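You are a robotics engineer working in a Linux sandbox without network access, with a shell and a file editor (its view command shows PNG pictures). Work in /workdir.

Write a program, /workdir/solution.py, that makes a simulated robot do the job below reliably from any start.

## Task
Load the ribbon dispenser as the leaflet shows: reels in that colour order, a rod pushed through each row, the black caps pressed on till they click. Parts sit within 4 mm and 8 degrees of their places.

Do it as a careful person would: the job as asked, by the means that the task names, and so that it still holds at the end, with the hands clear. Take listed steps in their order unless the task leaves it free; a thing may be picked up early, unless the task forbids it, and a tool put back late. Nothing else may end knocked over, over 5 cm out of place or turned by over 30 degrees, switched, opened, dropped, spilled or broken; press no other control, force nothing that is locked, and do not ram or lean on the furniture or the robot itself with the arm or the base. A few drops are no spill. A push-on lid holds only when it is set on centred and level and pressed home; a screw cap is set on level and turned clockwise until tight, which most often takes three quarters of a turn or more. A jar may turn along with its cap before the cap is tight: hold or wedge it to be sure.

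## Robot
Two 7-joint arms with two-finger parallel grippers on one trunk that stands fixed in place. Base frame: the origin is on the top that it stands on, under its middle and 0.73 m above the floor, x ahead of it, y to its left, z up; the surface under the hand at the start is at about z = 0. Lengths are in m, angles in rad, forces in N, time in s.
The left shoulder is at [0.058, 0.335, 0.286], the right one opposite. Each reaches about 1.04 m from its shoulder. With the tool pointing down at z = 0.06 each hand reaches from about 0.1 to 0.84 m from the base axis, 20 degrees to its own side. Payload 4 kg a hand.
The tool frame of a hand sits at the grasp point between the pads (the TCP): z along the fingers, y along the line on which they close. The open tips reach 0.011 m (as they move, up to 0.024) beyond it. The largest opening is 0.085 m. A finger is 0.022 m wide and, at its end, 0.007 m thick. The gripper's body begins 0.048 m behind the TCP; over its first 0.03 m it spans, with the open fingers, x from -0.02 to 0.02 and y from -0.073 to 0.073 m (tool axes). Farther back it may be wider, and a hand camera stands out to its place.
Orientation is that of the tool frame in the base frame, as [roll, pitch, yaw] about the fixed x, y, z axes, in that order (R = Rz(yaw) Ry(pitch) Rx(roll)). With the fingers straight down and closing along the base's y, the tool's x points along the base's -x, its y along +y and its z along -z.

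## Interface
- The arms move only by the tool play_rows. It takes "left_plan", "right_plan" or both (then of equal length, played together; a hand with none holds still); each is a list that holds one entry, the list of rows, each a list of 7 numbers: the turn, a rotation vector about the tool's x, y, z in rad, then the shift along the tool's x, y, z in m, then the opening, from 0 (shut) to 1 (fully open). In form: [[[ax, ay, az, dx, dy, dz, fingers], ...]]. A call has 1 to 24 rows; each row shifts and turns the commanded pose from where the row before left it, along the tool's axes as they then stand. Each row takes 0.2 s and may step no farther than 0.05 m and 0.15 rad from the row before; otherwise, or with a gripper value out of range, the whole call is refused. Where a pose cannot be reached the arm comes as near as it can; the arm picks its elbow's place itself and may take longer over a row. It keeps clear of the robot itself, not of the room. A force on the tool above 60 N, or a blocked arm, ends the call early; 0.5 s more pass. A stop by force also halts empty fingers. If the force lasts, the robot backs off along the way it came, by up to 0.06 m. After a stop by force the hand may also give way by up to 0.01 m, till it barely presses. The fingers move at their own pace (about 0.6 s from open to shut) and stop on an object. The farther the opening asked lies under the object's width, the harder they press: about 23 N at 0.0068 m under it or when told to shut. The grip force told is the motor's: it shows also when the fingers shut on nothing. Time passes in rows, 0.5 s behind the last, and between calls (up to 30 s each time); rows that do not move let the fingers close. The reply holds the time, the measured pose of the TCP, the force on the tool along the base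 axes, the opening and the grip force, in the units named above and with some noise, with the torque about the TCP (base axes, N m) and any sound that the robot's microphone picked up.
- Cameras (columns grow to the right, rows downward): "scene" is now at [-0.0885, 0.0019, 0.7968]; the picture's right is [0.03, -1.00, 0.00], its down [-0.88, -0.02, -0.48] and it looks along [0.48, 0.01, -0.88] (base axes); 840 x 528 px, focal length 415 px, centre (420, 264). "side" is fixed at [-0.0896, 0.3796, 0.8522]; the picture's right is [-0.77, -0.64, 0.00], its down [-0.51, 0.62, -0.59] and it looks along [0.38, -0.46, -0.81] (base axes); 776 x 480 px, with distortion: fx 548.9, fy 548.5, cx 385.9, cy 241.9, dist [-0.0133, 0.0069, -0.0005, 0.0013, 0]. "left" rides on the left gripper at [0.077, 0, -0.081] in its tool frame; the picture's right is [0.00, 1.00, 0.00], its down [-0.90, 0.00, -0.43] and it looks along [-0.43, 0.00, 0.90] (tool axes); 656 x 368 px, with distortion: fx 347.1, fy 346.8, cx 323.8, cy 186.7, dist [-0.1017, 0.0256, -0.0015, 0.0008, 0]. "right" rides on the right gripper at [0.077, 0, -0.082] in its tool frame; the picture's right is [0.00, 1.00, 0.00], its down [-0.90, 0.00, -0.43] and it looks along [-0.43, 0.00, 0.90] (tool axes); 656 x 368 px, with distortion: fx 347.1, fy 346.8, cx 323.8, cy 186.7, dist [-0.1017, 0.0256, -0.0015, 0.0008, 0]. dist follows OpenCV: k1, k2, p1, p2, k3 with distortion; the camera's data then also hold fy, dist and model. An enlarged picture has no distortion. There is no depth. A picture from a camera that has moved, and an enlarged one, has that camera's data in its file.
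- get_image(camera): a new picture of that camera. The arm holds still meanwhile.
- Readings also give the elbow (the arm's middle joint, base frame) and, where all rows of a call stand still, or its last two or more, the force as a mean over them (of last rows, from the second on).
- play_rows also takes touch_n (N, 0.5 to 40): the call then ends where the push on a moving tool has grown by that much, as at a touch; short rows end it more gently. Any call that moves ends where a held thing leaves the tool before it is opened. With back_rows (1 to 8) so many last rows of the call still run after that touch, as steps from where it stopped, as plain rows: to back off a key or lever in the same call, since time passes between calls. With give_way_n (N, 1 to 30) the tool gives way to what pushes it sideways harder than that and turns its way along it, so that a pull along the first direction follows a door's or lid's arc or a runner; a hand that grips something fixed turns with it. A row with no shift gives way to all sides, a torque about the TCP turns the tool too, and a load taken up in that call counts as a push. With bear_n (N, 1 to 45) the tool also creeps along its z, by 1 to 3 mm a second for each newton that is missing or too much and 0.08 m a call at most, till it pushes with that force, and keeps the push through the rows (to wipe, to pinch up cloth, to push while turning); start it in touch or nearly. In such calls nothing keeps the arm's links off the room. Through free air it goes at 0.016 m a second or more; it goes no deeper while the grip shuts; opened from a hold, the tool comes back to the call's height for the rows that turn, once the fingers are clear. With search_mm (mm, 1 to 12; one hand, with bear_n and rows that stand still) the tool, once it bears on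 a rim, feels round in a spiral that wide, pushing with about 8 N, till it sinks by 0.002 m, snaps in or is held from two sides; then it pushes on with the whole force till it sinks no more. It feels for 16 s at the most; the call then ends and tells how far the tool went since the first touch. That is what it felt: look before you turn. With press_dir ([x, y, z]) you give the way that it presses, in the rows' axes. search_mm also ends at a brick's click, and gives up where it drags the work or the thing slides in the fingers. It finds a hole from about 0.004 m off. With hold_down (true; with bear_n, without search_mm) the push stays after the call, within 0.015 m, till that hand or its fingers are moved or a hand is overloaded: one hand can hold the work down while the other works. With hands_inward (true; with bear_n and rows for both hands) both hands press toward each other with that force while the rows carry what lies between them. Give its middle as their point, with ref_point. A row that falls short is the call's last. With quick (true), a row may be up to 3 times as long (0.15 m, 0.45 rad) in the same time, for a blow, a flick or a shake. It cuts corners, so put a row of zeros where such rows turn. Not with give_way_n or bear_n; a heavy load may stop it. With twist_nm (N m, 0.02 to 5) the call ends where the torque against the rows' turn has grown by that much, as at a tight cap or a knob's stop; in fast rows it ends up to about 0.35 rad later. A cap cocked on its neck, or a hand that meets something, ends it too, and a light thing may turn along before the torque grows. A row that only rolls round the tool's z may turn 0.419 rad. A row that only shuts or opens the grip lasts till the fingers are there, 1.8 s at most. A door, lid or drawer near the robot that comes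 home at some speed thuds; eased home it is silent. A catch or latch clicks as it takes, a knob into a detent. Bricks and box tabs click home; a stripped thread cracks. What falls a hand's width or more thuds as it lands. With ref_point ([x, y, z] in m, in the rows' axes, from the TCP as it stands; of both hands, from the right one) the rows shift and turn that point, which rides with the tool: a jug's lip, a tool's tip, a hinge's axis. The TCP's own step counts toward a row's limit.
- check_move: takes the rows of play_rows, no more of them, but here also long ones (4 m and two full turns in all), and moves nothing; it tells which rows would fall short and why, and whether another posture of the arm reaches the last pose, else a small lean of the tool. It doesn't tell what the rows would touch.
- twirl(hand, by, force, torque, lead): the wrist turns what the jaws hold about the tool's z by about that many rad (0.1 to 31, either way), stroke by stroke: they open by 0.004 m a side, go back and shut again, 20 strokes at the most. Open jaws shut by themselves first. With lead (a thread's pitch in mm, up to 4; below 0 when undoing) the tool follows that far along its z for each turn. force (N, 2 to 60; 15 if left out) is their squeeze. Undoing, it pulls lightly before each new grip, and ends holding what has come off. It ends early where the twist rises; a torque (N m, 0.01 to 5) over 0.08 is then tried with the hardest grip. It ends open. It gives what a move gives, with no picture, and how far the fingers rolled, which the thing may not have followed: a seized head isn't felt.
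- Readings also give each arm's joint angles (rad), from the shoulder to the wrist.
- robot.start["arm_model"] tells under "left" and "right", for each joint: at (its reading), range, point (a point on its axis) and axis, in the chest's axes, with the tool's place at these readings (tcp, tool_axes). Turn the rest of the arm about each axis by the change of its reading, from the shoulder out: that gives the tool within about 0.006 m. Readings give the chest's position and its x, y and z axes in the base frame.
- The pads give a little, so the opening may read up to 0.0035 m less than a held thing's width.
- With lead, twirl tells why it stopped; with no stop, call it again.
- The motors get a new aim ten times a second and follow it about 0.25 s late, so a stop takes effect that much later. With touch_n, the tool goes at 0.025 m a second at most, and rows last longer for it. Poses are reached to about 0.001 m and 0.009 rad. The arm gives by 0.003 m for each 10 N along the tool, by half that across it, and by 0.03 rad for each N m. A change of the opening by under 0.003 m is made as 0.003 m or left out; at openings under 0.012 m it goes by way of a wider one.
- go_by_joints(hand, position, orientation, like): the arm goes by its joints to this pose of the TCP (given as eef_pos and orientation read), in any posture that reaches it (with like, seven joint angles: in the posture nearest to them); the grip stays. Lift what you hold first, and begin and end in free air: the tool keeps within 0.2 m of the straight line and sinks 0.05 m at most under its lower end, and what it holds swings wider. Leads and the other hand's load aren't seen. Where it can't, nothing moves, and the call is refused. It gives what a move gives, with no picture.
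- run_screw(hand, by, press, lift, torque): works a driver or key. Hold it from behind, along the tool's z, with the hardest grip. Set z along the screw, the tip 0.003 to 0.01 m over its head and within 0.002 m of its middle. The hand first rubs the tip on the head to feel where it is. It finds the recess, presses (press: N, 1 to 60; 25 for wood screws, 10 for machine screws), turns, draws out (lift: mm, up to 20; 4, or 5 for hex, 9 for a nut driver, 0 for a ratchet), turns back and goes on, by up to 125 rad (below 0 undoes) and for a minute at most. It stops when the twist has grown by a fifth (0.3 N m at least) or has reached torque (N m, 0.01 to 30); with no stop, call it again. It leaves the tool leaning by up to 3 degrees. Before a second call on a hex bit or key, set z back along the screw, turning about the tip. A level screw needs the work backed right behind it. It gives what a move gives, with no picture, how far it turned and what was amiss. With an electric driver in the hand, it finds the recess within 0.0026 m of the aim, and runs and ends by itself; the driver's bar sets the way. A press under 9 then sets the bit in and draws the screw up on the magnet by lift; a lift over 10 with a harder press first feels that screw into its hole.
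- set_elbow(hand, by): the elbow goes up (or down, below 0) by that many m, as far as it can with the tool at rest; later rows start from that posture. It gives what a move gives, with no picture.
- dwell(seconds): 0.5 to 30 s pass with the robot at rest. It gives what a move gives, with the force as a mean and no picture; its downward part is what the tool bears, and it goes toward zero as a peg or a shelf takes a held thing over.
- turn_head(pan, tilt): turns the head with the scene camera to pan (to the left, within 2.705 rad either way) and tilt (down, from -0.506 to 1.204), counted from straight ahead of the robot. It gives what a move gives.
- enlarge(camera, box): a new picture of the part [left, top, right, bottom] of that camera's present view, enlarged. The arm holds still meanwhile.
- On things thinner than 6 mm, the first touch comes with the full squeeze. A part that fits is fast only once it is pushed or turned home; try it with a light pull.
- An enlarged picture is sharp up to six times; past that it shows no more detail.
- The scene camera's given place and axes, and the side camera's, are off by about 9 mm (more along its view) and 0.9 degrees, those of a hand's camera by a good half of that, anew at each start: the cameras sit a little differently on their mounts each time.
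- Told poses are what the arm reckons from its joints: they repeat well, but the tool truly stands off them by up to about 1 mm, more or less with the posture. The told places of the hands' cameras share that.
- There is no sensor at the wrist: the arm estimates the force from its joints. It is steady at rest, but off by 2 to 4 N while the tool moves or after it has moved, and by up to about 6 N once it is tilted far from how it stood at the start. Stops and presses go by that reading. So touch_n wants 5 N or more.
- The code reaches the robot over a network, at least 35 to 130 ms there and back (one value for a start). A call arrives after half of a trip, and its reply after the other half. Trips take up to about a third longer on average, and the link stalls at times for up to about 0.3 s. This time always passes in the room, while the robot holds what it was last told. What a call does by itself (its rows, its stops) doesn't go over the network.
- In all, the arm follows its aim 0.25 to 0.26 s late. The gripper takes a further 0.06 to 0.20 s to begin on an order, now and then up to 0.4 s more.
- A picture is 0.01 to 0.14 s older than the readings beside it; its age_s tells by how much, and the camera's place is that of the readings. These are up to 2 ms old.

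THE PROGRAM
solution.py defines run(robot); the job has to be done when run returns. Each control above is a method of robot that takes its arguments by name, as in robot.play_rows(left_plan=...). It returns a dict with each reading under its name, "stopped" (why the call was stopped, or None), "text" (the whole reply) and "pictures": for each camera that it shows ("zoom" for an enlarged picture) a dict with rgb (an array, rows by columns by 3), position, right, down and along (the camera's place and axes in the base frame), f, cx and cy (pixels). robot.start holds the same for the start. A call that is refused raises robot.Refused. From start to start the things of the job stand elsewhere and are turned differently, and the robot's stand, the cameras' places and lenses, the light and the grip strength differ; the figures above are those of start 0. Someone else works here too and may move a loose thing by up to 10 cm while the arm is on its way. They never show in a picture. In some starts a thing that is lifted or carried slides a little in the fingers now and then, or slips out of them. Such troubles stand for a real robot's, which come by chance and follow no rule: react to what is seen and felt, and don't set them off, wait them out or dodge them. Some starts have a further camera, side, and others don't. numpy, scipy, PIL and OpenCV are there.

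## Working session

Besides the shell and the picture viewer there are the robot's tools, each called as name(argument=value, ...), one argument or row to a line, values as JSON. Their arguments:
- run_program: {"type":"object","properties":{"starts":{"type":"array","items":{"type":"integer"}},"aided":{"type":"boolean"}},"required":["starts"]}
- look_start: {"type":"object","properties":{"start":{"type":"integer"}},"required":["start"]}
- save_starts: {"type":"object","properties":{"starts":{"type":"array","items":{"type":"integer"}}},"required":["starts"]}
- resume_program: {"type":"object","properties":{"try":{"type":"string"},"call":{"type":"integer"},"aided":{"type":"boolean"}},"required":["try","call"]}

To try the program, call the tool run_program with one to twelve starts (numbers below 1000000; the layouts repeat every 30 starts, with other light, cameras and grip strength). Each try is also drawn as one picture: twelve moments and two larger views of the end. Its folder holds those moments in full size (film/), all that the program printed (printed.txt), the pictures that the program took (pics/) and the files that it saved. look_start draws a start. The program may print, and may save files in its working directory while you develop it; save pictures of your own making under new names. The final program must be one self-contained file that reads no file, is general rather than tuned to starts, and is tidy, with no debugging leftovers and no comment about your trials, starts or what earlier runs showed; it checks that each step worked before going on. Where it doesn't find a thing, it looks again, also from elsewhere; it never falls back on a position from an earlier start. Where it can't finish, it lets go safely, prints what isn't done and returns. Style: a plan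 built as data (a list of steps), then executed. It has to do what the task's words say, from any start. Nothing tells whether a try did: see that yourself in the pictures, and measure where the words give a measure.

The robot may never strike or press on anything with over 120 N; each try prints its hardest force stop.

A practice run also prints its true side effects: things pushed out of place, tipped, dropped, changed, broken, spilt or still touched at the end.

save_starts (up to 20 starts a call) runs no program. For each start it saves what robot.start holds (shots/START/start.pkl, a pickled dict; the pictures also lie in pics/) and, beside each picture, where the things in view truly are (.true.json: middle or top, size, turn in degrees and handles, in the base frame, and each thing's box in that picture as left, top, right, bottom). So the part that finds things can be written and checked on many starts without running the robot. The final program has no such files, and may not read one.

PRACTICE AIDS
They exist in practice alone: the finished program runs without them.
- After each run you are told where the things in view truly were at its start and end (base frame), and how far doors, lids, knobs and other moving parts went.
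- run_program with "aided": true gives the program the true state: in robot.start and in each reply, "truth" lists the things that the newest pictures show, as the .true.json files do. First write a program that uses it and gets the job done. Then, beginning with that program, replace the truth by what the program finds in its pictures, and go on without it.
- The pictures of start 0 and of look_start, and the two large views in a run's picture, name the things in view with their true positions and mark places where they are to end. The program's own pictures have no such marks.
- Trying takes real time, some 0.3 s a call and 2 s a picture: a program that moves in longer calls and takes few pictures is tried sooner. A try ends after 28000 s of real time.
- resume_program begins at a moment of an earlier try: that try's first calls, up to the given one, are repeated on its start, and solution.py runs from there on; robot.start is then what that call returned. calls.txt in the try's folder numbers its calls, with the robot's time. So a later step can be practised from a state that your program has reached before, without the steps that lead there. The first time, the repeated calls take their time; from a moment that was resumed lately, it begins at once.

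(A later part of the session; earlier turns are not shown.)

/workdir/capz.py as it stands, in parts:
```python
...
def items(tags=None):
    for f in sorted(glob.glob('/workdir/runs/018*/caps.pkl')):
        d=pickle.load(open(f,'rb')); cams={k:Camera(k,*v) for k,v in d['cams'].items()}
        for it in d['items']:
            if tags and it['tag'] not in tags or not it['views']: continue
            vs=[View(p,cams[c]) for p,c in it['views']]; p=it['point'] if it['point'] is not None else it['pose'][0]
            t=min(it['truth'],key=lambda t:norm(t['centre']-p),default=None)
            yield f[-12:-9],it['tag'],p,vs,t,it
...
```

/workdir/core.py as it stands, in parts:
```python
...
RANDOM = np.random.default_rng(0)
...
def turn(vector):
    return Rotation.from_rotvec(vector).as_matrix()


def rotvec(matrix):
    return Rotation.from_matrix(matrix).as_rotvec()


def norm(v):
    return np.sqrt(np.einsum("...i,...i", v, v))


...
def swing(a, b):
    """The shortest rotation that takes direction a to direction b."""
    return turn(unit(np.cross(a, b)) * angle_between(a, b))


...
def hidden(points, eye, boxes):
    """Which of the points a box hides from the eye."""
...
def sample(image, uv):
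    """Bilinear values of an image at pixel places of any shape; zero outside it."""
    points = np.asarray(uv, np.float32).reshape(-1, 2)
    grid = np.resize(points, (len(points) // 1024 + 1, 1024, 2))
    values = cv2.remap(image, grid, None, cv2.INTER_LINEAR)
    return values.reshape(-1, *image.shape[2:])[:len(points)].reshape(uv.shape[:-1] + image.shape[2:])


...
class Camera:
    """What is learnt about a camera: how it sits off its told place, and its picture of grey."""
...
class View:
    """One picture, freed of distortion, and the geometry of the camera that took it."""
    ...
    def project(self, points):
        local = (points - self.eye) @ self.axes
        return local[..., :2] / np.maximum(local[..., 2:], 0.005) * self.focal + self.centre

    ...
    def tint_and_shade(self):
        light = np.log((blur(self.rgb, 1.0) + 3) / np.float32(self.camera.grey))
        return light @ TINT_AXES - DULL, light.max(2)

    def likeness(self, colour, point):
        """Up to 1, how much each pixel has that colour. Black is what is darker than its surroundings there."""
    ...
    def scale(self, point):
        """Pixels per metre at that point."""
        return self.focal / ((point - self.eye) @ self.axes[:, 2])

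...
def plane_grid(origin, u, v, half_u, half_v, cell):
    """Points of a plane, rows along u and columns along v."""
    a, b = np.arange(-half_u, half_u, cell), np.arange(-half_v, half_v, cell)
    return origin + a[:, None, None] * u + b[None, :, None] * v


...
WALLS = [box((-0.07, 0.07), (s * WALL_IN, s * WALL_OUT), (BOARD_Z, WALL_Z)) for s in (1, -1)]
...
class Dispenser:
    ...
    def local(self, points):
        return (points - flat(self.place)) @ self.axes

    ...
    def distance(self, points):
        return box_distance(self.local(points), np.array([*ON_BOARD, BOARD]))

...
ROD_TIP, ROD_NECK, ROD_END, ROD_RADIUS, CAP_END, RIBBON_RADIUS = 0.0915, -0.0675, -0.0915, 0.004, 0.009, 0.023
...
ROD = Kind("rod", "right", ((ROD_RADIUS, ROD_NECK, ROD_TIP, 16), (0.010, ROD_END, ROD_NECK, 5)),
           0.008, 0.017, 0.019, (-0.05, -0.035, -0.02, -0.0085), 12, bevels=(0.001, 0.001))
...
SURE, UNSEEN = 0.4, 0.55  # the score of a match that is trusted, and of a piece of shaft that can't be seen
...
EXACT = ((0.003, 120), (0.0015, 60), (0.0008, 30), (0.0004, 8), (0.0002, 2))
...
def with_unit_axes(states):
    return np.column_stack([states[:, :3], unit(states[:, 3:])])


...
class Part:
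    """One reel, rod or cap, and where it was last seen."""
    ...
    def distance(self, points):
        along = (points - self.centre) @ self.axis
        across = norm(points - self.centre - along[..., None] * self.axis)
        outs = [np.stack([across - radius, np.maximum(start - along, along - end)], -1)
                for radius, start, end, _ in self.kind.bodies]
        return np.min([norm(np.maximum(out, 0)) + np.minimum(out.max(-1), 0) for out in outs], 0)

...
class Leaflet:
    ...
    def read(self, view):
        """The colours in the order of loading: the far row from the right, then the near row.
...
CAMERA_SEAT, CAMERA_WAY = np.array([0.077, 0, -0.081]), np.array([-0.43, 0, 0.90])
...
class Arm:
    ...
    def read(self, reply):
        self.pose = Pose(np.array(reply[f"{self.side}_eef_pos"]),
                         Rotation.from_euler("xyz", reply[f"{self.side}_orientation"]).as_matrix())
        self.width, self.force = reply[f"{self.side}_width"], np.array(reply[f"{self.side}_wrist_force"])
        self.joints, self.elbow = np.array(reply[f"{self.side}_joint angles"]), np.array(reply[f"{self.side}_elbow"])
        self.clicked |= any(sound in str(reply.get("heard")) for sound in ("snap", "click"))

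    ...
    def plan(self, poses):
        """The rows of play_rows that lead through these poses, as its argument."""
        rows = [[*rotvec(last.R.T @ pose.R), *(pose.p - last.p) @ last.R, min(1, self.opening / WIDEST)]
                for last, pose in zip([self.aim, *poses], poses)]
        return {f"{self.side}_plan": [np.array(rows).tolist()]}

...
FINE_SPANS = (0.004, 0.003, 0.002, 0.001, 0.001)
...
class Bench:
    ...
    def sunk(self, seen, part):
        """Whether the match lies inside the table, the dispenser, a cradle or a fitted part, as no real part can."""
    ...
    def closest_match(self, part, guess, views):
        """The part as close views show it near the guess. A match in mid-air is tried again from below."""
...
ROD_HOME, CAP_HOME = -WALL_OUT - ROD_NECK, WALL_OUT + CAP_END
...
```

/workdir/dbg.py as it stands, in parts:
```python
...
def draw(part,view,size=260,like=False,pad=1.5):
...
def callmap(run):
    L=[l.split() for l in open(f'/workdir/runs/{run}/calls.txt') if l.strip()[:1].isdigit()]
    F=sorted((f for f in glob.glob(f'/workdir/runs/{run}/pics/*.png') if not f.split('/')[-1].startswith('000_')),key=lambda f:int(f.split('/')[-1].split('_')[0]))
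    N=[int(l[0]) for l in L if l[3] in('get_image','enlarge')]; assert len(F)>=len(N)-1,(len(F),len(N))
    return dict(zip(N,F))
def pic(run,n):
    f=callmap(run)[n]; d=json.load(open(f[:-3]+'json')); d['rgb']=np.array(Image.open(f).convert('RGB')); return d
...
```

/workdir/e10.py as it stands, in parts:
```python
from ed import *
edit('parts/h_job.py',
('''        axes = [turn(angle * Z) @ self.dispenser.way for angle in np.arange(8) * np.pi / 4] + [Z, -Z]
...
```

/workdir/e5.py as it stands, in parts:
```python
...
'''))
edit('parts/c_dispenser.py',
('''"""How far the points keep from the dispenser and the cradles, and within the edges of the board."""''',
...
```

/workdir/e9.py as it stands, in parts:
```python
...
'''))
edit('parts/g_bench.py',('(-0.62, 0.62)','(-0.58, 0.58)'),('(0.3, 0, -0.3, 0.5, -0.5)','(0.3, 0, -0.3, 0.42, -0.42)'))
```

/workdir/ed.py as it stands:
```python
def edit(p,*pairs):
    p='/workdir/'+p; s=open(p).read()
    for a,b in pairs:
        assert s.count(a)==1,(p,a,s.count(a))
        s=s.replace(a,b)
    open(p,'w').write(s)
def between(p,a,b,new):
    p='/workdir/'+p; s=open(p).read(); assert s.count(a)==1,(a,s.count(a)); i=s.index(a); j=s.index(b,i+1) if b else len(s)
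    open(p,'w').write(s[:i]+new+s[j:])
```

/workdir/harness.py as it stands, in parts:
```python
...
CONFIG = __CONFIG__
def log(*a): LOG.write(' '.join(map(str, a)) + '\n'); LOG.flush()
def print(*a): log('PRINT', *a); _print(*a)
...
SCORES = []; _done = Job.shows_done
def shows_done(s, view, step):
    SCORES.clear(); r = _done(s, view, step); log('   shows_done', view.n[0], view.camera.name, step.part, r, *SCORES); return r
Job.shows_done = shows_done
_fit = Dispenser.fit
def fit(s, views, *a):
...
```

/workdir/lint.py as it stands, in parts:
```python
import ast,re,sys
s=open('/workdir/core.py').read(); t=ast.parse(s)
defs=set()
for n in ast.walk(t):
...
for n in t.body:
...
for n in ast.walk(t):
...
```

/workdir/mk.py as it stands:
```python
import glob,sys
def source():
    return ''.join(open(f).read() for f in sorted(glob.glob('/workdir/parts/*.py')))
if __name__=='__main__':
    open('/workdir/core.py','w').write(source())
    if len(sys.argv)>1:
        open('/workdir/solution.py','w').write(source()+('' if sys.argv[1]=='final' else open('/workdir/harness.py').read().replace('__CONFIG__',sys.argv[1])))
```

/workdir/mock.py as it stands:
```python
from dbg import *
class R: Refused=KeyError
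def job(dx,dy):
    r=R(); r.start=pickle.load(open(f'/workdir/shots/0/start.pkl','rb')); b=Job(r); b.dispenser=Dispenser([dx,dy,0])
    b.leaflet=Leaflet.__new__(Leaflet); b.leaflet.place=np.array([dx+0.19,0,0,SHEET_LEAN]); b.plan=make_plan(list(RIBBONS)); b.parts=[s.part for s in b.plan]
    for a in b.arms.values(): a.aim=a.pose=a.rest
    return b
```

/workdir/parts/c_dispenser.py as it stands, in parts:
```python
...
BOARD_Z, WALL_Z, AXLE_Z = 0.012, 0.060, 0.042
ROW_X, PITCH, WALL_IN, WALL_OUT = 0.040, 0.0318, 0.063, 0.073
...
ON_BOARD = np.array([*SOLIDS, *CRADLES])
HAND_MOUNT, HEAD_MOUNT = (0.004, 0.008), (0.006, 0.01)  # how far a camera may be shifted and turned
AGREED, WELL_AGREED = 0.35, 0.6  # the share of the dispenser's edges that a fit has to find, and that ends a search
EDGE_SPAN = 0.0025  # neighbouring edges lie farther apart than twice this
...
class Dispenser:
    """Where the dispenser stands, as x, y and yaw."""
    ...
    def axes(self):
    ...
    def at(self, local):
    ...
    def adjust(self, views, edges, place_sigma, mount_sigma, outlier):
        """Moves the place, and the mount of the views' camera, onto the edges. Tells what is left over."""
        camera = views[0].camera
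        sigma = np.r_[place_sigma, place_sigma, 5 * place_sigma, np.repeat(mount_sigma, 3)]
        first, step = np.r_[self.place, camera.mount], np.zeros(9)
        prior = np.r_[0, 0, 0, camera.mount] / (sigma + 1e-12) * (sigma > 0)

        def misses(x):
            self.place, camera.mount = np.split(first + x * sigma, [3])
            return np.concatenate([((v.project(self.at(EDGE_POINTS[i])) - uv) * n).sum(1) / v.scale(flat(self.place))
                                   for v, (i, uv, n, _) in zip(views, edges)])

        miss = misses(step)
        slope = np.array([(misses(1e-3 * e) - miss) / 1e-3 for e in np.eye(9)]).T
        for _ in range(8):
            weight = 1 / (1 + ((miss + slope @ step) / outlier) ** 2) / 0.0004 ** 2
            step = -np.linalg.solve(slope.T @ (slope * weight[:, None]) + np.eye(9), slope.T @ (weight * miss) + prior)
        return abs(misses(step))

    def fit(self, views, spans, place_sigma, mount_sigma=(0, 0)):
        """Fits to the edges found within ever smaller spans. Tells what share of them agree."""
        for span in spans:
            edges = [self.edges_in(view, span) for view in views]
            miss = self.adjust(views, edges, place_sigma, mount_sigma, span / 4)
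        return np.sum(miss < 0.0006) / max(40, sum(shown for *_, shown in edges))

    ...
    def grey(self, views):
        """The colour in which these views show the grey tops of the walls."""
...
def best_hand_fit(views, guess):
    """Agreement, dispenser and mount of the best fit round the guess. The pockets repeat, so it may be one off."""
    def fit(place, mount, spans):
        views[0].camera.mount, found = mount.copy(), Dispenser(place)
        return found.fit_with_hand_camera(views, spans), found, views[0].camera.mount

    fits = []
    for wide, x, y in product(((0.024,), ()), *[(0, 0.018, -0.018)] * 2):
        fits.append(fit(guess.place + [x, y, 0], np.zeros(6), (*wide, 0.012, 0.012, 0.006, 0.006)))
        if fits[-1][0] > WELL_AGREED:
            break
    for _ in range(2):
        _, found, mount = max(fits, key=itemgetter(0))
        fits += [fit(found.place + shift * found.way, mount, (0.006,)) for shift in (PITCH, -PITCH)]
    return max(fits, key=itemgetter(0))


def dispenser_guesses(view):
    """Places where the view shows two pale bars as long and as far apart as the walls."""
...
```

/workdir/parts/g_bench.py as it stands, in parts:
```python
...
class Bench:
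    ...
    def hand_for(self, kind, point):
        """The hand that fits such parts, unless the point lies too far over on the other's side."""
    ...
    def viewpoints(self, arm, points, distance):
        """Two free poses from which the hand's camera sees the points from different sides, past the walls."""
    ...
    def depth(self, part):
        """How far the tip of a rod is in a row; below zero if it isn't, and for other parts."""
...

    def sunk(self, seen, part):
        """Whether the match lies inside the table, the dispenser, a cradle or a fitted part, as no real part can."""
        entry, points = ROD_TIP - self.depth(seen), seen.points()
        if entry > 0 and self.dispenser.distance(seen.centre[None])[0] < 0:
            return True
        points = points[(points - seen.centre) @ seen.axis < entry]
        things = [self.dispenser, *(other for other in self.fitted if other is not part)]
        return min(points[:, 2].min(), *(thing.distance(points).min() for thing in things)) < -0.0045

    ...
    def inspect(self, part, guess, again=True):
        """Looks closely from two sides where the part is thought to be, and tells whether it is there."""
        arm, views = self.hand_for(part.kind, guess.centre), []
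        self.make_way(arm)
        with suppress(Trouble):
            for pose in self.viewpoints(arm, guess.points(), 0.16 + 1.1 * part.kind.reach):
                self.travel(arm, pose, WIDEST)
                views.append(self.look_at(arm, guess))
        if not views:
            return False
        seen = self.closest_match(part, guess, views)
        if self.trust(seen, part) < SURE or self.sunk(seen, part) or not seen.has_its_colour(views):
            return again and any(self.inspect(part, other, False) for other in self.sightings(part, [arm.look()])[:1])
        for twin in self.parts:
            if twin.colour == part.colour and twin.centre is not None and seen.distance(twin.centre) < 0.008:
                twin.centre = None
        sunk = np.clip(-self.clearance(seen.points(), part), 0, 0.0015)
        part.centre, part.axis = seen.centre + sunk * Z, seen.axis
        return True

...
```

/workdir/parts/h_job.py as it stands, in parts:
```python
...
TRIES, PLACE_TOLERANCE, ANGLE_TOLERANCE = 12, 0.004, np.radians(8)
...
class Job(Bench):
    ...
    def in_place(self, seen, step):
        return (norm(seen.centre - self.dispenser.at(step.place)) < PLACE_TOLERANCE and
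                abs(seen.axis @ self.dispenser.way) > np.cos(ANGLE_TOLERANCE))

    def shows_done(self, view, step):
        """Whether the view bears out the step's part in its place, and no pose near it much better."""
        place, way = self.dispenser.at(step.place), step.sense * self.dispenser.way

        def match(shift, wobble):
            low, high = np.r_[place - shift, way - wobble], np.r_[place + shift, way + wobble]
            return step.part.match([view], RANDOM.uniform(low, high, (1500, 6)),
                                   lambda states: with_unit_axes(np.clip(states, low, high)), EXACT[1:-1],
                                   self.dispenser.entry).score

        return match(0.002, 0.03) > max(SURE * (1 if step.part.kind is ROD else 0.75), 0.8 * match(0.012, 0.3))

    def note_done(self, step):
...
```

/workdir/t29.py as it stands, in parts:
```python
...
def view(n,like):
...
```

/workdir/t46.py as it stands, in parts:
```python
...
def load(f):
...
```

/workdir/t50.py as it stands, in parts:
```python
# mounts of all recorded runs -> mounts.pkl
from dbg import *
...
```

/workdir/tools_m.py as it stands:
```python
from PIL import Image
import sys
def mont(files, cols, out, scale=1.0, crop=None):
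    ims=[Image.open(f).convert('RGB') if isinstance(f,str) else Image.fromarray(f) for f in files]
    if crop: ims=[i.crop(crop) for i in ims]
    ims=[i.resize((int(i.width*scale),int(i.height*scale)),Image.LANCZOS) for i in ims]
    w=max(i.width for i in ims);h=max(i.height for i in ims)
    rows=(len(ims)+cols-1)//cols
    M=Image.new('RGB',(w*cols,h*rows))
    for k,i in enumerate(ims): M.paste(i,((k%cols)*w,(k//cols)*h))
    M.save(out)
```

```bash
cd /workdir && python3 - <<'E'
from ed import *
edit('parts/c_dispenser.py',("""    for wide, x, y in product(((0.024,), ()), *[(0, 0.018, -0.018)] * 2):
        fits.append(fit(guess.place + [x, y, 0], np.zeros(6), (*wide, 0.012, 0.012, 0.006, 0.006)))
""","""    for wide, x, y, ahead in product(((0.024,), ()), *[(0, 0.018, -0.018)] * 3):
        fits.append(fit(guess.place + [x, y, 0], np.r_[ahead * Z, 0, 0, 0], (*wide, 0.012, 0.012, 0.006, 0.006)))
"""),("""HAND_MOUNT, HEAD_MOUNT = (0.004, 0.008), (0.006, 0.01)  # how far a camera may be shifted and turned
""","""# How far a camera may be shifted along its axes, and turned about them.
HAND_MOUNT, HEAD_MOUNT = (0.004, 0.004, 0.008, *[0.008] * 3), (0.006, 0.006, 0.012, *[0.01] * 3)
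"""),("5 * place_sigma, np.repeat(mount_sigma, 3)]","5 * place_sigma, mount_sigma]"),("mount_sigma=(0, 0)):","mount_sigma=(0,) * 6):"))
E
python3 mk.py; cat > t51.py <<'E'
# calibration under synthetic mount errors
from dbg import *
from multiprocessing import Pool
import sys,core
cv2.setNumThreads(1)
K=float(sys.argv[1])
def spoil(v,true,err):
    """told pose such that the needed mount is err"""
    v.camera.mount=true.copy(); eye,axes=v.eye,v.axes; v.told_axes=axes@turn(err[3:]).T; v.told_eye=eye-v.told_axes@err[:3]; v.camera.mount=np.zeros(6); return v
def one(o):
    r=o['run']; g=np.random.default_rng(int(r.split('start')[1])+7); T=o['left' if 'left' in o else 'right'][1]; res={}
    S=Camera('scene'); e=K*g.normal(size=6)*[.0047,.0047,.01,.009,.009,.009]+[0,.009,0,.01,0,0]
    ov,z=[spoil(View(pic(r,n),S),o['scene'][2],e) for n in o['scene'][3][:2]]
    fits=[]
    for guess in dispenser_guesses(ov)[:3]:
        D=Dispenser(guess); z.camera=S; D.fit([z],(0.012,0.008,0.004,0.002,0.001),0.02); z.camera=replace(S)
        fits.append((Dispenser(D.place).fit([z],FINE_SPANS,0.02,HEAD_MOUNT),D))
        if fits[-1][0]>WELL_AGREED: break
    a,D=max(fits,key=itemgetter(0)); z.camera=S; res['find']=(a,norm((D.place-T)[:2])*1000,e[2]*1000)
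    ray=z.ray(z.project(D.at(AXLE_Z*Z)))
    for side in('right','left'):
        if side not in o: continue
        C=Camera(side); eh=K*g.normal(size=6)*[.0032,.0032,.0062,.0063,.0063,.0063]; V=[spoil(View(pic(r,n),C),o[side][2],eh) for n in o[side][3]]
        a,F,m=best_hand_fit(V,D); res[side]=(a,norm((F.place-o[side][1])[:2])*1000,eh[2]*1000)
    F=Dispenser(T); S.mount[3:]+=rotvec(swing(ray,F.at(AXLE_Z*Z)-z.eye))@z.told_axes; a=F.fit([z],FINE_SPANS,0,HEAD_MOUNT)
    P=F.at(np.array([[0,0,.04],[0,.25,.03],[0,-.25,.03]])); uv=z.project(P); S.mount=e; res['scene']=(a,abs(z.project(P)-uv).max()/z.scale(P[0])*1000,e[2]*1000)
    return r,res
if __name__=='__main__':
    O=pickle.load(open('mounts.pkl','rb')); R=Pool(2).map(one,O[-int(sys.argv[2]):],1)
    for k in('find','right','left','scene'):
        A=np.array([x[k] for _,x in R if k in x]); print(k,'agree',np.percentile(A[:,0]*100,[0,10,50]),'err',np.percentile(A[:,1],[50,90,100]))
        for r,x in R:
            if k in x and (x[k][0]<0.5 or k in('left','right') and x[k][1]>1.5): print('   ',r,np.array(x[k])*[100,1,1],'guess err %.0f'%x['find'][1])
E
time OMP_NUM_THREADS=1 timeout 575 python3 t51.py 2 50
```

```text
find agree [30.8 73.5 82.3] err [29.2 48.3 65.3]
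    057_start61299 [30.8 23.8 53. ] guess err 24
right agree [43.4 63.9 72. ] err [ 0.   0.1 80.8]
    053_start35001 [50.8 80.8 10.7] guess err 65
    056_start51067 [43.4 80.7 23.6] guess err 50
left agree [48.9 64.7 75.8] err [ 0.   0.  80.7]
    053_start35001 [51.  80.7 12.1] guess err 65
    054_start41033 [48.9 80.6 20.6] guess err 54
scene agree [24.4 76.5 82.5] err [ 0.3  0.8 40.7]
    057_start61299 [24.4 40.7 53. ] guess err 24
real	7m18.731s
user	13m29.719s
sys	0m56.713s
```

```bash
cd /workdir && python3 - <<'E'
from ed import *
edit('parts/c_dispenser.py',("""        fits += [fit(found.place + shift * found.way, mount, (0.006,)) for shift in (PITCH, -PITCH)]
""","""        fits += [fit(found.place + sign * found.axes @ shift, mount, (0.006,))
                 for sign in (1, -1) for shift in (PITCH * Y, 2 * ROW_X * X)]
"""),("The pockets repeat, so it may be one off.","Pockets and rows repeat; it may be one off."))
E
python3 mk.py; awk 'length>120' parts/*.py
cat > cal.py <<'E'
from dbg import *
def calib(r):
    M=callmap(r); N=sorted(M); names={n:f.split('_')[-1][:-4] for n,f in M.items()}; cams={k:Camera(k) for k in('scene','left','right')}; S=cams['scene']
    D=Dispenser(dispenser_guesses(View(pic(r,N[0]),S))[0]); view=View(pic(r,N[1]),S); D.fit([view],(0.012,0.008,0.004,0.002,0.001),0.02); ray=view.ray(view.project(D.at(AXLE_Z*Z)))
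    for side in('right','left'):
        V=[View(pic(r,n),cams[side]) for n in N if names[n]==side][:5]; a,F,cams[side].mount=best_hand_fit(V,D); cams[side].grey=F.grey(V)
    S.mount[3:]+=rotvec(swing(ray,F.at(AXLE_Z*Z)-view.eye))@view.told_axes; F.fit([view],FINE_SPANS,0,HEAD_MOUNT); S.grey=F.grey([view])
    return cams,F,names
E
cat > t52.py <<'E'
from cal import *
from mock import job
r='057_start61002'; cams,D,names=calib(r); pickle.dump((cams,D.place,names),open('c61002.pkl','wb')); print(D.place*1000,{k:(c.mount*1000,c.grey) for k,c in cams.items()})
print(' '.join(f'{n}{k[0]}' for n,k in names.items() if 195<n<345))
E
python3 t52.py
```

```text
[284.5 -19.   -1.2] {'scene': (array([ 1.7, 11.2, 11.1, 13.8, -0.1, -3.3]), array([229.8, 231.6, 251.1], dtype=float32)), 'left': (array([ -1.8,   1.7,   6.1, -14.2,   0.6,   1.5]), array([215. , 217.8, 240.9], dtype=float32)), 'right': (array([ 1.7, -0. ,  4.9, -8.1, -3.9,  7.2]), array([199.2, 208. , 227. ], dtype=float32))}
196z 198r 201r 207z 209r 210z 211z 212z 222z 224r 227r 234z 236r 237z 238z 239z 249z 254z 255z 256z 257z 260l 261z 264l 265z 267l 268z 271l 272z 282z 283z 286r 289r 293z 296r 299r 300r 302r 305r 309z 310z 312l 315l 321r 324r 329l 332l 333z 334z 335z 336z 337z 338z 340l 343l
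```

```bash
cd /workdir && cat > t53.py <<'E'
from dbg import *
from mock import job
r='057_start61002'; cams,place,names=pickle.load(open('c61002.pkl','rb')); b=job(0.285,-0.02); D=b.dispenser=Dispenser(place); b.scene=cams['scene']
def V(n): return View(pic(r,n),cams['scene' if names[n]=='zoom' else names[n]])
ims=[]
for n in (222,249,255,283):
    v=V(n); out=[]
    for st in b.plan[8:10]:
        place_,way=D.at(st.place),D.way
        def match(shift,wobble):
            low,high=np.r_[place_-shift,way-wobble],np.r_[place_+shift,way+wobble]
            return st.part.match([v],RANDOM.uniform(low,high,(1500,6)),lambda s:with_unit_axes(np.clip(s,low,high)),EXACT[1:-1],D.entry)
        for k in range(3):
            a,c=match(0.002,0.03),match(0.012,0.3); out.append('%.2f/%.2f'%(a.score,c.score))
        if n==283: ims+=[draw(a,v,420),draw(a,v,420,True)]
    print(n,*out)
st=b.plan[8]; g=Part(ROD,'wood',D.at(st.place),D.way)
for ns in((286,289),(296,299),(302,305)):
    W=[V(n) for n in ns]; s=b.closest_match(st.part,g,W); print(ns,'%.2f'%s.score,D.local(s.centre)*1000,np.round(s.axis,2).tolist(),b.sunk(s,st.part))
    if ns[0]==286: ims+=[draw(s,w,420,l) for w in W for l in(False,True)]
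mont(ims,4,'v.png')
E
python3 t53.py
```

```text
222 0.40/0.40 0.40/0.42 0.40/0.42 0.32/0.35 0.32/0.34 0.32/0.35
249 0.38/0.42 0.38/0.42 0.38/0.41 0.49/0.52 0.49/0.51 0.49/0.51
255 0.40/0.44 0.40/0.44 0.40/0.44 0.48/0.51 0.48/0.50 0.48/0.51
283 0.40/0.43 0.40/0.43 0.40/0.44 0.48/0.50 0.48/0.50 0.48/0.51
(286, 289) 0.36 [36.3 -8.5 19.2] [-0.05, 0.97, -0.25] False
(296, 299) 0.36 [39.5 -6.4 21.4] [-0.03, 0.96, -0.28] False
(302, 305) 0.30 [34.5 -6.8 31.6] [-0.05, 1.0, -0.07] False
```

View /workdir/v.png

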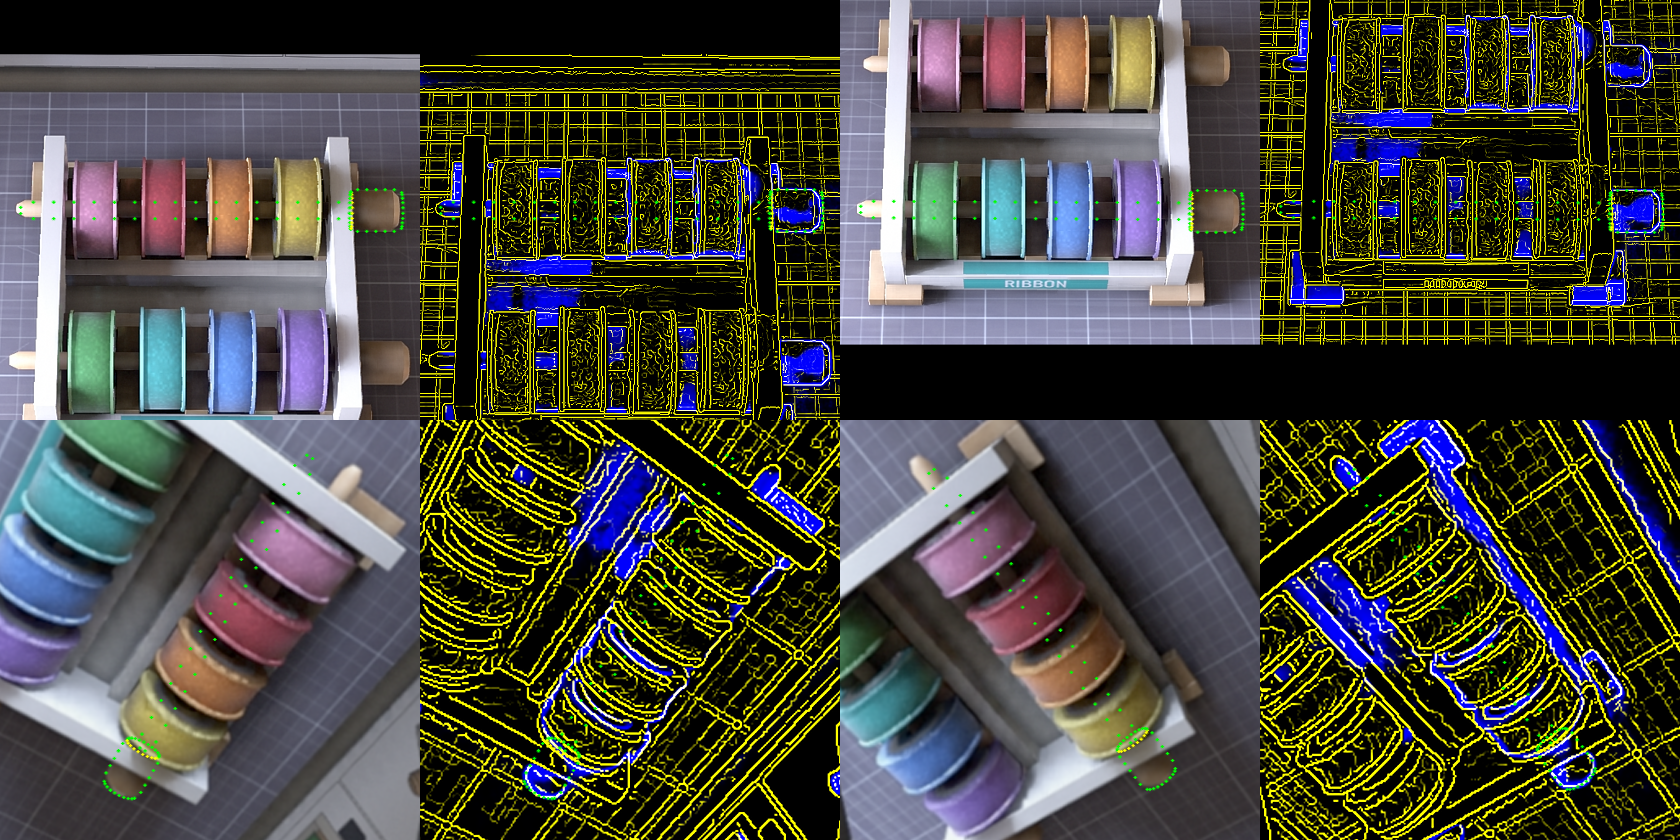

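```bash
cd /workdir && cat > t54.py <<'E'
# collect head-camera views with rods home / absent -> rodset.pkl
from dbg import *
from multiprocessing import Pool
cv2.setNumThreads(1)
def one(o):
    r=o['run']
    if 'left' not in o or r[:3]=='053': return []
    M=callmap(r); N=sorted(M); names={n:f.split('_')[-1][:-4] for n,f in M.items()}
    S=Camera('scene',o['scene'][2].copy()); D=Dispenser(o['scene'][1]); z0=View(pic(r,o['scene'][3][1]),S); S.grey=D.grey([z0])
    meta={n:json.load(open(M[n][:-3]+'json')) for n in N if names[n]=='zoom'}
    Zs=[n for n,m in meta.items() if m['position'][2]>0.6 and abs(m['f']/z0.focal-1)<0.05 and n>40]
    G=[n for n in N if names[n]=='right' and all(names.get(n+k)=='zoom' for k in(1,2,3))]; R=[n for n in N if names[n]=='right' and n>60]
    if not R or 'Done' not in open(f'runs/{r}/printed.txt').read() and '61002' not in r: return []
    before=[n for n in Zs if n<R[0]]; L=[n for n in N if names[n]=='left' and n>R[0]]; after=[n for n in Zs if n<L[0]]
    out=[dict(run=r,n=before[-1],cam=S,place=D.place,home=False),dict(run=r,n=after[-1],cam=S,place=D.place,home=True)]
    if '61002' not in r: out.append(dict(run=r,n=Zs[-1],cam=S,place=D.place,home=True))
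    return out
if __name__=='__main__':
    A=sum(Pool(2).map(one,pickle.load(open('mounts.pkl','rb'))),[]); pickle.dump(A,open('rodset.pkl','wb')); print(len(A))
E
python3 t54.py; cat > t55.py <<'E'
from dbg import *
from multiprocessing import Pool
cv2.setNumThreads(1)
def one(e):
    v=View(pic(e['run'],e['n']),e['cam']); D=Dispenser(e['place']); D.fit([v],(0.002,0.001,0.001),0.002); out=[]
    tint=v.tint_and_shade()[0]
    for x in(ROW_X,-ROW_X):
        place,way=D.at([x,ROD_HOME,AXLE_Z]),D.way; part=Part(ROD,'wood')
        def match(shift,wobble):
            low,high=np.r_[place-shift,way-wobble],np.r_[place+shift,way+wobble]
            return part.match([v],RANDOM.uniform(low,high,(1500,6)),lambda s:with_unit_axes(np.clip(s,low,high)),EXACT[1:-1],D.entry).score
        head=D.at([[x+a,ROD_HOME+ROD_END+b,AXLE_Z] for a in np.linspace(-.007,.007,8) for b in np.linspace(.003,.012,5)])
        t=sample(tint,v.project(head)); tb=sample(tint,v.project(head-0.02*way))
        out.append((e['home'],match(0.002,0.03),match(0.012,0.3),*np.percentile(t[:,0],[15,50]),np.median(t[:,1]),*np.median(tb,0)))
    return out
if __name__=='__main__':
    E=pickle.load(open('rodset.pkl','rb')); A=np.array(Pool(2).map(one,E,4)); pickle.dump(A,open('rodsc.pkl','wb'))
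    for h in(1,0):
        B=A[A[:,0,0]==h].reshape(-1,A.shape[2]); print('home' if h else 'absent',len(B))
        for k,nm in enumerate('tight wide t15 t50 g50 boardt boardg'.split(),1): print('  ',nm,np.percentile(B[:,k]*100,[0,2,10,50,90,98,100]))
        print('   ratio',np.percentile(B[:,1]/B[:,2]*100,[0,2,10,50,90,98,100]))
E
time OMP_NUM_THREADS=1 timeout 560 python3 t55.py
```

```text
161
home 214
   tight [25.  40.6 43.5 49.8 52.7 54.6 56.2]
   wide [25.8 43.  45.2 50.5 53.  54.1 55.4]
   t15 [ 1.1 20.3 21.9 27.8 32.5 36.5 39.1]
   t50 [ 2.2 22.2 24.2 29.8 34.5 38.7 41.9]
   g50 [-0.9  7.3  8.7  9.9 10.8 11.4 12.1]
   boardt [-11.2  -9.2  -6.8  -3.1   5.1  10.1  13.7]
   boardg [-1.2 -1.   0.   1.3  2.1  2.5  3.1]
   ratio [ 88.2  91.5  94.5  98.  100.6 102.  102.9]
absent 108
   tight [22.1 23.5 24.6 28.5 32.4 34.3 35.1]
   wide [26.1 26.7 28.  30.4 33.4 34.4 34.7]
   t15 [-11.4  -9.4  -5.9  -2.    6.2  10.1  12.6]
   t50 [-11.   -8.5  -5.2  -0.5   7.   11.7  13.7]
   g50 [-1.  -0.8  0.5  1.6  2.4  3.   3.1]
   boardt [-11.5 -10.4  -8.6  -4.7   3.8  10.4  14.4]
   boardg [-1.4 -0.9 -0.   1.1  2.   2.4  3.4]
   ratio [ 78.2  81.8  87.3  92.9 101.2 103.1 105. ]
real	1m30.014s
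user	2m47.861s
sys	0m8.669s
```

```bash
cd /workdir && cat > t56.py <<'E'
from dbg import *
from multiprocessing import Pool
cv2.setNumThreads(1)
def one(e):
    v=View(pic(e['run'],e['n']),e['cam']); D=Dispenser(e['place']); D.fit([v],(0.002,0.001,0.001),0.002); out=[]
    tint=v.tint_and_shade()[0]; like=v.likeness('wood',None)
    for x in(ROW_X,-ROW_X):
        end=D.at([x,ROD_HOME+ROD_END,AXLE_Z])
        patch=plane_grid(end,D.axes[:,0],D.way,0.007,0.004,0.001)
        a,b=(v.project(patch+s*0.008*D.way) for s in(1,-1))
        out.append((e['home'],sample(like,a).mean(),sample(like,a).mean()-sample(like,b).mean(),(sample(tint,a)-sample(tint,b))[...,0].mean()))
    return out
if __name__=='__main__':
    E=pickle.load(open('rodset.pkl','rb')); A=np.array(Pool(2).map(one,E,4))
    for h in(1,0):
        B=A[A[:,0,0]==h].reshape(-1,A.shape[2]); print('home' if h else 'absent',len(B))
        for k,nm in enumerate('like dlike dtint'.split(),1): s=np.sort(B[:,k]*100); print('  ',nm,s[:7],s[len(s)//2].round(),s[-4:])
    for e,a in zip(E,A):
        if e['home'] and a[:,1].min()<0.6: print(e['run'],e['n'],a[:,1:]*100)
E
OMP_NUM_THREADS=1 python3 t56.py
```

```text
home 214
   like [ 0.  33.1 39.6 44.8 58.3 62.4 78.4] 100.0 [99.9 99.9 99.9 99.9]
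   dlike [ 0.  33.1 33.2 39.5 57.6 61.6 78.1] 100.0 [99.9 99.9 99.9 99.9]
   dtint [ 0.9 18.3 18.5 19.2 19.3 19.4 19.6] 31.0 [44.  44.2 45.5 46. ]
absent 108
   like [0. 0. 0. 0. 0. 0. 0.] 0.0 [ 1.1  3.   8.5 10.9]
   dlike [-18.4  -1.2  -0.3  -0.2  -0.   -0.   -0. ] 0.0 [0.4 0.5 6.9 9.2]
   dtint [-4.2 -3.3 -1.5 -1.2 -1.2 -1.2 -0.8] 3.0 [ 8.8  9.2 10.3 12.3]
054_start41000 253 [[62.4 61.6 30.4]
 [39.6 39.5 37.5]]
054_start41000 355 [[58.3 57.6 31.3]
 [33.1 33.1 38.8]]
056_start51001 225 [[94.9 94.9 30.1]
 [ 0.   0.   0.9]]
057_start61002 255 [[44.8 33.2 28. ]
 [90.1 89.1 25.3]]
```

```bash
cd /workdir && python3 - <<'E'
from ed import *
edit('parts/h_job.py',("""        \"\"\"Whether the view bears out the step's part in its place, and no pose near it much better.\"\"\"
        place, way = self.dispenser.at(step.place), step.sense * self.dispenser.way
""","""        \"\"\"Whether the view bears out the step's part in its place, and no pose near it much better.

        The board's lines may feign a rod's head, so that needs either the colour of wood or a sure match.
        \"\"\"
        place, way = self.dispenser.at(step.place), step.sense * self.dispenser.way
        head = plane_grid(place + (ROD_END + 0.008) * way, np.cross(way, Z), way, 0.007, 0.004, 0.001)
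        doubtful = step.part.kind is ROD and sample(view.likeness("wood", place), view.project(head)).mean() < 0.15
"""),("max(SURE * (1 if step.part.kind is ROD else 0.75), 0.8","max(SURE * (1 if doubtful else 0.75), 0.8"),
("""        return (norm(seen.centre - self.dispenser.at(step.place)) < PLACE_TOLERANCE and
""","""        mark = ROD_NECK * (seen.kind is ROD)
        return (norm(seen.at(mark) - self.dispenser.at(step.place + mark * Y)) < PLACE_TOLERANCE and
"""))
edit('parts/g_bench.py',("""    def sunk(self, seen, part):
        \"\"\"Whether the match lies inside the table, the dispenser, a cradle or a fitted part, as no real part can.\"\"\"
        entry, points = ROD_TIP - self.depth(seen), seen.points()
        if entry > 0 and self.dispenser.distance(seen.centre[None])[0] < 0:
            return True
        points = points[(points - seen.centre) @ seen.axis < entry]
        things = [self.dispenser, *(other for other in self.fitted if other is not part)]
""","""    def outside(self, part):
        \"\"\"Points over the part's surface, but for the piece of a rod that is in a row.\"\"\"
        points = part.points()
        return points[(points - part.centre) @ part.axis < ROD_TIP - self.depth(part)]

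    def sunk(self, seen, part):
        \"\"\"Whether the match lies inside the table, the dispenser, a cradle or a fitted part, as no real part can.\"\"\"
        if self.depth(seen) < ROD_TIP and self.dispenser.distance(seen.centre[None])[0] < 0:
            return True
        points, things = self.outside(seen), [self.dispenser, *(other for other in self.fitted if other is not part)]
"""),("self.viewpoints(arm, guess.points(), 0.16","self.viewpoints(arm, self.outside(guess), 0.16"))
E
python3 mk.py; awk 'length>120' parts/*.py; cat > t57.py <<'E'
from mock import *
for dx,dy in((.285,-.02),(.335,.08),(.285,-.12),(.335,-.12)):
  b=job(dx,dy); D=b.dispenser
  for st in b.plan[:8]: b.note_done(st)
  for st in b.plan[8:10]:
    for out in(0,0.03,0.08):
        g=Part(ROD,'wood',D.at(st.place-out*Y),D.way); arm=b.hand_for(ROD,g.centre); P=b.outside(g)
        V=b.viewpoints(arm,P,0.16+1.1*ROD.reach)
        print(dx,dy,st.row,out,len(P),[(np.round((p.at(CAMERA_SEAT)-P.mean(0))*1000).astype(int).tolist(),'%.2f'%hidden(D.local(P),D.local(p.at(CAMERA_SEAT)),np.array(WALLS)).mean()) for p in V])
E
python3 t57.py | head -14
```

```text
0.285 -0.02 far 0 48 [([105, 41, 235], '0.00'), ([-105, 41, 235], '0.00')]
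0.285 -0.02 far 0.03 96 [([63, 93, 235], '0.00'), ([-63, 93, 235], '0.00')]
0.285 -0.02 far 0.08 156 [([63, 93, 235], '0.00'), ([-63, 93, 235], '0.00')]
0.285 -0.02 near 0 48 [([105, 41, 235], '0.00'), ([-105, 41, 235], '0.00')]
0.285 -0.02 near 0.03 96 [([63, 93, 235], '0.00'), ([-63, 93, 235], '0.00')]
0.285 -0.02 near 0.08 156 [([63, 93, 235], '0.00'), ([-63, 93, 235], '0.00')]
0.335 0.08 far 0 48 [([105, 41, 235], '0.00'), ([-105, 41, 235], '0.00')]
0.335 0.08 far 0.03 96 [([63, 93, 235], '0.00'), ([-63, 93, 235], '0.00')]
0.335 0.08 far 0.08 156 [([63, 93, 235], '0.00'), ([-63, 93, 235], '0.00')]
0.335 0.08 near 0 48 [([105, 41, 235], '0.00'), ([-105, 41, 235], '0.00')]
0.335 0.08 near 0.03 96 [([63, 93, 235], '0.00'), ([-63, 93, 235], '0.00')]
0.335 0.08 near 0.08 156 [([63, 93, 235], '0.00'), ([-63, 93, 235], '0.00')]
0.285 -0.12 far 0 48 [([105, 41, 235], '0.00'), ([-105, 41, 235], '0.00')]
0.285 -0.12 far 0.03 96 [([63, 93, 235], '0.00'), ([-63, 93, 235], '0.00')]
```

```bash
cd /workdir && python3 - <<'E'
from ed import *
edit('harness.py',("log('   shows_done', view.n[0], view.camera.name, step.part, r, *SCORES); return r","""log('   shows_done', view.n[0], view.camera.name, step.part, r, *SCORES)
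    import sys
    return r and not (CONFIG.get('blind') and step.part.kind is ROD and sys._getframe(1).f_code.co_name == 'review')"""))
E
python3 lint.py; python3 mk.py "{'blind':1}"
```

```text
unused: ['run']
```

run_program(
  starts=[61002,61167,41000],
)

```text
start 61002: the program ran to its end; ended at 4428 s after 2260 calls; force stops 0; side effects: none; picture: runs/058_start61002/film.png
truly, at the start (base frame, m): green ribbon reel middle [0.242, 0.296, 0.036], turned 0.0 degrees; teal ribbon reel middle [0.337, 0.14, 0.036], turned 0.0 degrees; blue ribbon reel middle [0.242, 0.192, 0.036], turned 0.0 degrees; purple ribbon reel middle [0.337, 0.244, 0.036], turned 0.0 degrees; wooden rod middle [0.203, -0.238, 0.027], turned -157.0 degrees; pink ribbon reel middle [0.242, 0.244, 0.036], turned 0.0 degrees; red ribbon reel middle [0.337, 0.296, 0.036], turned 0.0 degrees; orange ribbon reel middle [0.242, 0.14, 0.036], turned 0.0 degrees; yellow ribbon reel middle [0.337, 0.192, 0.036], turned 0.0 degrees; wooden rod middle [0.161, -0.238, 0.027], turned -157.0 degrees; black end cap middle [0.172, 0.104, 0.022], turned 0.0 degrees; black end cap middle [0.172, 0.159, 0.022], turned 0.0 degrees; ribbon leaflet middle [0.526, -0.017, 0.133], turned -91.0 degrees; ribbon dispenser middle [0.285, -0.02, 0.036], turned -90.0 degrees; ribbon work board middle [0.275, -0.02, 0.013], turned -90.0 degrees
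truly, at the end (base frame, m): green ribbon reel middle [0.244, 0.028, 0.042], turned -180.0 degrees; teal ribbon reel middle [0.246, -0.003, 0.042], turned 0.0 degrees; blue ribbon reel middle [0.244, -0.035, 0.042], turned 180.0 degrees; purple ribbon reel middle [0.245, -0.067, 0.042], turned 0.0 degrees; wooden rod middle [0.325, -0.025, 0.041], turned 180.0 degrees; pink ribbon reel middle [0.324, 0.028, 0.042], turned -180.0 degrees; red ribbon reel middle [0.325, -0.004, 0.042], turned 0.0 degrees; orange ribbon reel middle [0.325, -0.035, 0.042], turned 0.0 degrees; yellow ribbon reel middle [0.325, -0.067, 0.042], turned 0.0 degrees; wooden rod middle [0.245, -0.025, 0.041], turned 180.0 degrees; black end cap middle [0.172, 0.104, 0.022], turned 0.0 degrees; black end cap middle [0.172, 0.159, 0.022], turned 0.0 degrees
yellow reel of the far row: the yellow reel isn't seen in its place
wood rod of the far row: no longer seen in its place
wood rod of the far row: the wood rod is nowhere to be seen
wood rod of the far row: no longer seen in its place
wood rod of the far row: the wood rod is nowhere to be seen
wood rod of the far row: the wood rod is nowhere to be seen
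wood rod of the far row: the wood rod is nowhere to be seen
wood rod of the far row: the wood rod is nowhere to be seen
wood rod of the far row: the wood rod is nowhere to be seen
wood rod of the far row: the wood rod is nowhere to be seen
wood rod of the far row: the wood rod is nowhere to be seen
wood rod of the far row: the wood rod is nowhere to be seen
wood rod of the far row: the wood rod is nowhere to be seen
Stopped: the wood rod of the far row failed 12 times
Not done: wood rod of the far row, black cap of the far row, black cap of the near row

start 61167: the program ran to its end; ended at 1230 s after 837 calls; force stops 0; side effects: none; picture: runs/058_start61167/film.png
truly, at the start (base frame, m): green ribbon reel middle [0.242, 0.246, 0.036], turned 0.0 degrees; teal ribbon reel middle [0.337, 0.09, 0.036], turned 0.0 degrees; blue ribbon reel middle [0.242, 0.142, 0.036], turned 0.0 degrees; purple ribbon reel middle [0.337, 0.194, 0.036], turned 0.0 degrees; wooden rod middle [0.203, -0.288, 0.027], turned -157.0 degrees; pink ribbon reel middle [0.242, 0.194, 0.036], turned 0.0 degrees; red ribbon reel middle [0.337, 0.246, 0.036], turned 0.0 degrees; orange ribbon reel middle [0.242, 0.09, 0.036], turned 0.0 degrees; yellow ribbon reel middle [0.337, 0.142, 0.036], turned 0.0 degrees; wooden rod middle [0.161, -0.288, 0.027], turned -157.0 degrees; black end cap middle [0.172, 0.054, 0.022], turned 0.0 degrees; black end cap middle [0.172, 0.109, 0.022], turned 0.0 degrees; ribbon leaflet middle [0.546, -0.057, 0.133], turned -93.0 degrees; ribbon dispenser middle [0.285, -0.07, 0.036], turned -90.0 degrees; ribbon work board middle [0.275, -0.07, 0.013], turned -90.0 degrees
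truly, at the end (base frame, m): green ribbon reel middle [0.434, -0.166, 0.023], turned 40.0 degrees; teal ribbon reel middle [0.203, -0.182, 0.051], turned 53.0 degrees; blue ribbon reel middle [0.166, -0.085, 0.036], turned 49.0 degrees; purple ribbon reel middle [0.253, -0.219, 0.051], turned 53.0 degrees; wooden rod middle [0.373, -0.215, 0.029], turned -117.0 degrees; pink ribbon reel middle [0.226, -0.097, 0.044], turned 53.0 degrees; red ribbon reel middle [0.251, -0.116, 0.044], turned 53.0 degrees; orange ribbon reel middle [0.276, -0.136, 0.044], turned 53.0 degrees; yellow ribbon reel middle [0.303, -0.154, 0.044], turned 54.0 degrees; wooden rod middle [0.159, -0.333, 0.025], turned 178.0 degrees; black end cap middle [0.175, 0.008, 0.022], turned 179.0 degrees; black end cap middle [0.179, 0.064, 0.022], turned -1.0 degrees; ribbon dispenser middle [0.239, -0.159, 0.042], turned -37.0 degrees
wood rod of the far row: the wood rod slipped out of the fingers
Once more: the right arm was stopped: stopped in row 3 (right hand): the held thing left the tool; the commanded pose is now the measured one
orange reel of the far row: no longer seen in its place
red reel of the far row: no longer seen in its place
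pink reel of the far row: no longer seen in its place
wood rod of the far row: the rod had stuck, and has been drawn out for a new start
yellow reel of the far row: no longer seen in its place
orange reel of the far row: no longer seen in its place
red reel of the far row: no longer seen in its place
pink reel of the far row: no longer seen in its place
blue reel of the near row: no longer seen in its place
yellow reel of the far row: the yellow reel needs a better grip
yellow reel of the far row: the yellow reel needs a better grip
purple reel of the near row: no longer seen in its place
green reel of the near row: no longer seen in its place
purple reel of the near row: the purple reel needs a better grip
purple reel of the near row: the purple reel isn't seen in its place
blue reel of the near row: the blue reel needs a better grip
blue reel of the near row: the blue reel won't go into its pocket
green reel of the near row: the green reel won't go into its pocket
Once more: the dispenser is nowhere to be seen
Once more: the dispenser is nowhere to be seen
Stopped: the dispenser is nowhere to be seen
Not done: yellow reel of the far row, blue reel of the near row, green reel of the near row, wood rod of the far row, wood rod of the near row, black cap of the far row, black cap of the near row

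start 41000: the program ran to its end; ended at 4064 s after 2181 calls; force stops 0; side effects: none; picture: runs/058_start41000/film.png
truly, at the start (base frame, m): green ribbon reel middle [0.292, 0.346, 0.036], turned 0.0 degrees; teal ribbon reel middle [0.387, 0.19, 0.036], turned 0.0 degrees; blue ribbon reel middle [0.292, 0.242, 0.036], turned 0.0 degrees; purple ribbon reel middle [0.387, 0.294, 0.036], turned 0.0 degrees; wooden rod middle [0.253, -0.188, 0.027], turned -157.0 degrees; pink ribbon reel middle [0.292, 0.294, 0.036], turned 0.0 degrees; red ribbon reel middle [0.387, 0.346, 0.036], turned 0.0 degrees; orange ribbon reel middle [0.292, 0.19, 0.036], turned 0.0 degrees; yellow ribbon reel middle [0.387, 0.242, 0.036], turned 0.0 degrees; wooden rod middle [0.211, -0.188, 0.027], turned -157.0 degrees; black end cap middle [0.222, 0.154, 0.022], turned 0.0 degrees; black end cap middle [0.222, 0.209, 0.022], turned 0.0 degrees; ribbon dispenser middle [0.335, 0.03, 0.036], turned -90.0 degrees; ribbon work board middle [0.325, 0.03, 0.013], turned -90.0 degrees; ribbon leaflet middle [0.587, 0.106, 0.133], turned -88.0 degrees
truly, at the end (base frame, m): green ribbon reel middle [0.294, 0.079, 0.042], turned -180.0 degrees; teal ribbon reel middle [0.295, 0.046, 0.042], turned 0.0 degrees; blue ribbon reel middle [0.296, 0.015, 0.042], turned 0.0 degrees; purple ribbon reel middle [0.296, -0.017, 0.042], turned -1.0 degrees; wooden rod middle [0.375, 0.025, 0.041], turned 180.0 degrees; pink ribbon reel middle [0.374, 0.079, 0.042], turned 180.0 degrees; red ribbon reel middle [0.376, 0.046, 0.042], turned 0.0 degrees; orange ribbon reel middle [0.376, 0.015, 0.042], turned 0.0 degrees; yellow ribbon reel middle [0.376, -0.017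, 0.042], turned 0.0 degrees; wooden rod middle [0.295, 0.025, 0.041], turned 180.0 degrees; black end cap middle [0.222, 0.154, 0.022], turned 0.0 degrees; black end cap middle [0.222, 0.209, 0.022], turned 0.0 degrees
yellow reel of the far row: the yellow reel isn't seen in its place
wood rod of the near row: no longer seen in its place
wood rod of the near row: the wood rod is nowhere to be seen
wood rod of the near row: the wood rod is nowhere to be seen
wood rod of the far row: no longer seen in its place
wood rod of the far row: no longer seen in its place
wood rod of the near row: no longer seen in its place
wood rod of the near row: the wood rod is nowhere to be seen
wood rod of the far row: no longer seen in its place
wood rod of the far row: no longer seen in its place
wood rod of the near row: no longer seen in its place
wood rod of the near row: the wood rod is nowhere to be seen
wood rod of the far row: no longer seen in its place
wood rod of the near row: the wood rod is nowhere to be seen
wood rod of the far row: no longer seen in its place
wood rod of the near row: the wood rod is nowhere to be seen
wood rod of the far row: no longer seen in its place
wood rod of the near row: the wood rod is nowhere to be seen
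wood rod of the near row: the wood rod is nowhere to be seen
wood rod of the near row: the wood rod is nowhere to be seen
wood rod of the far row: no longer seen in its place
Stopped: the wood rod of the near row failed 12 times
Not done: wood rod of the near row, black cap of the far row, black cap of the near row
```

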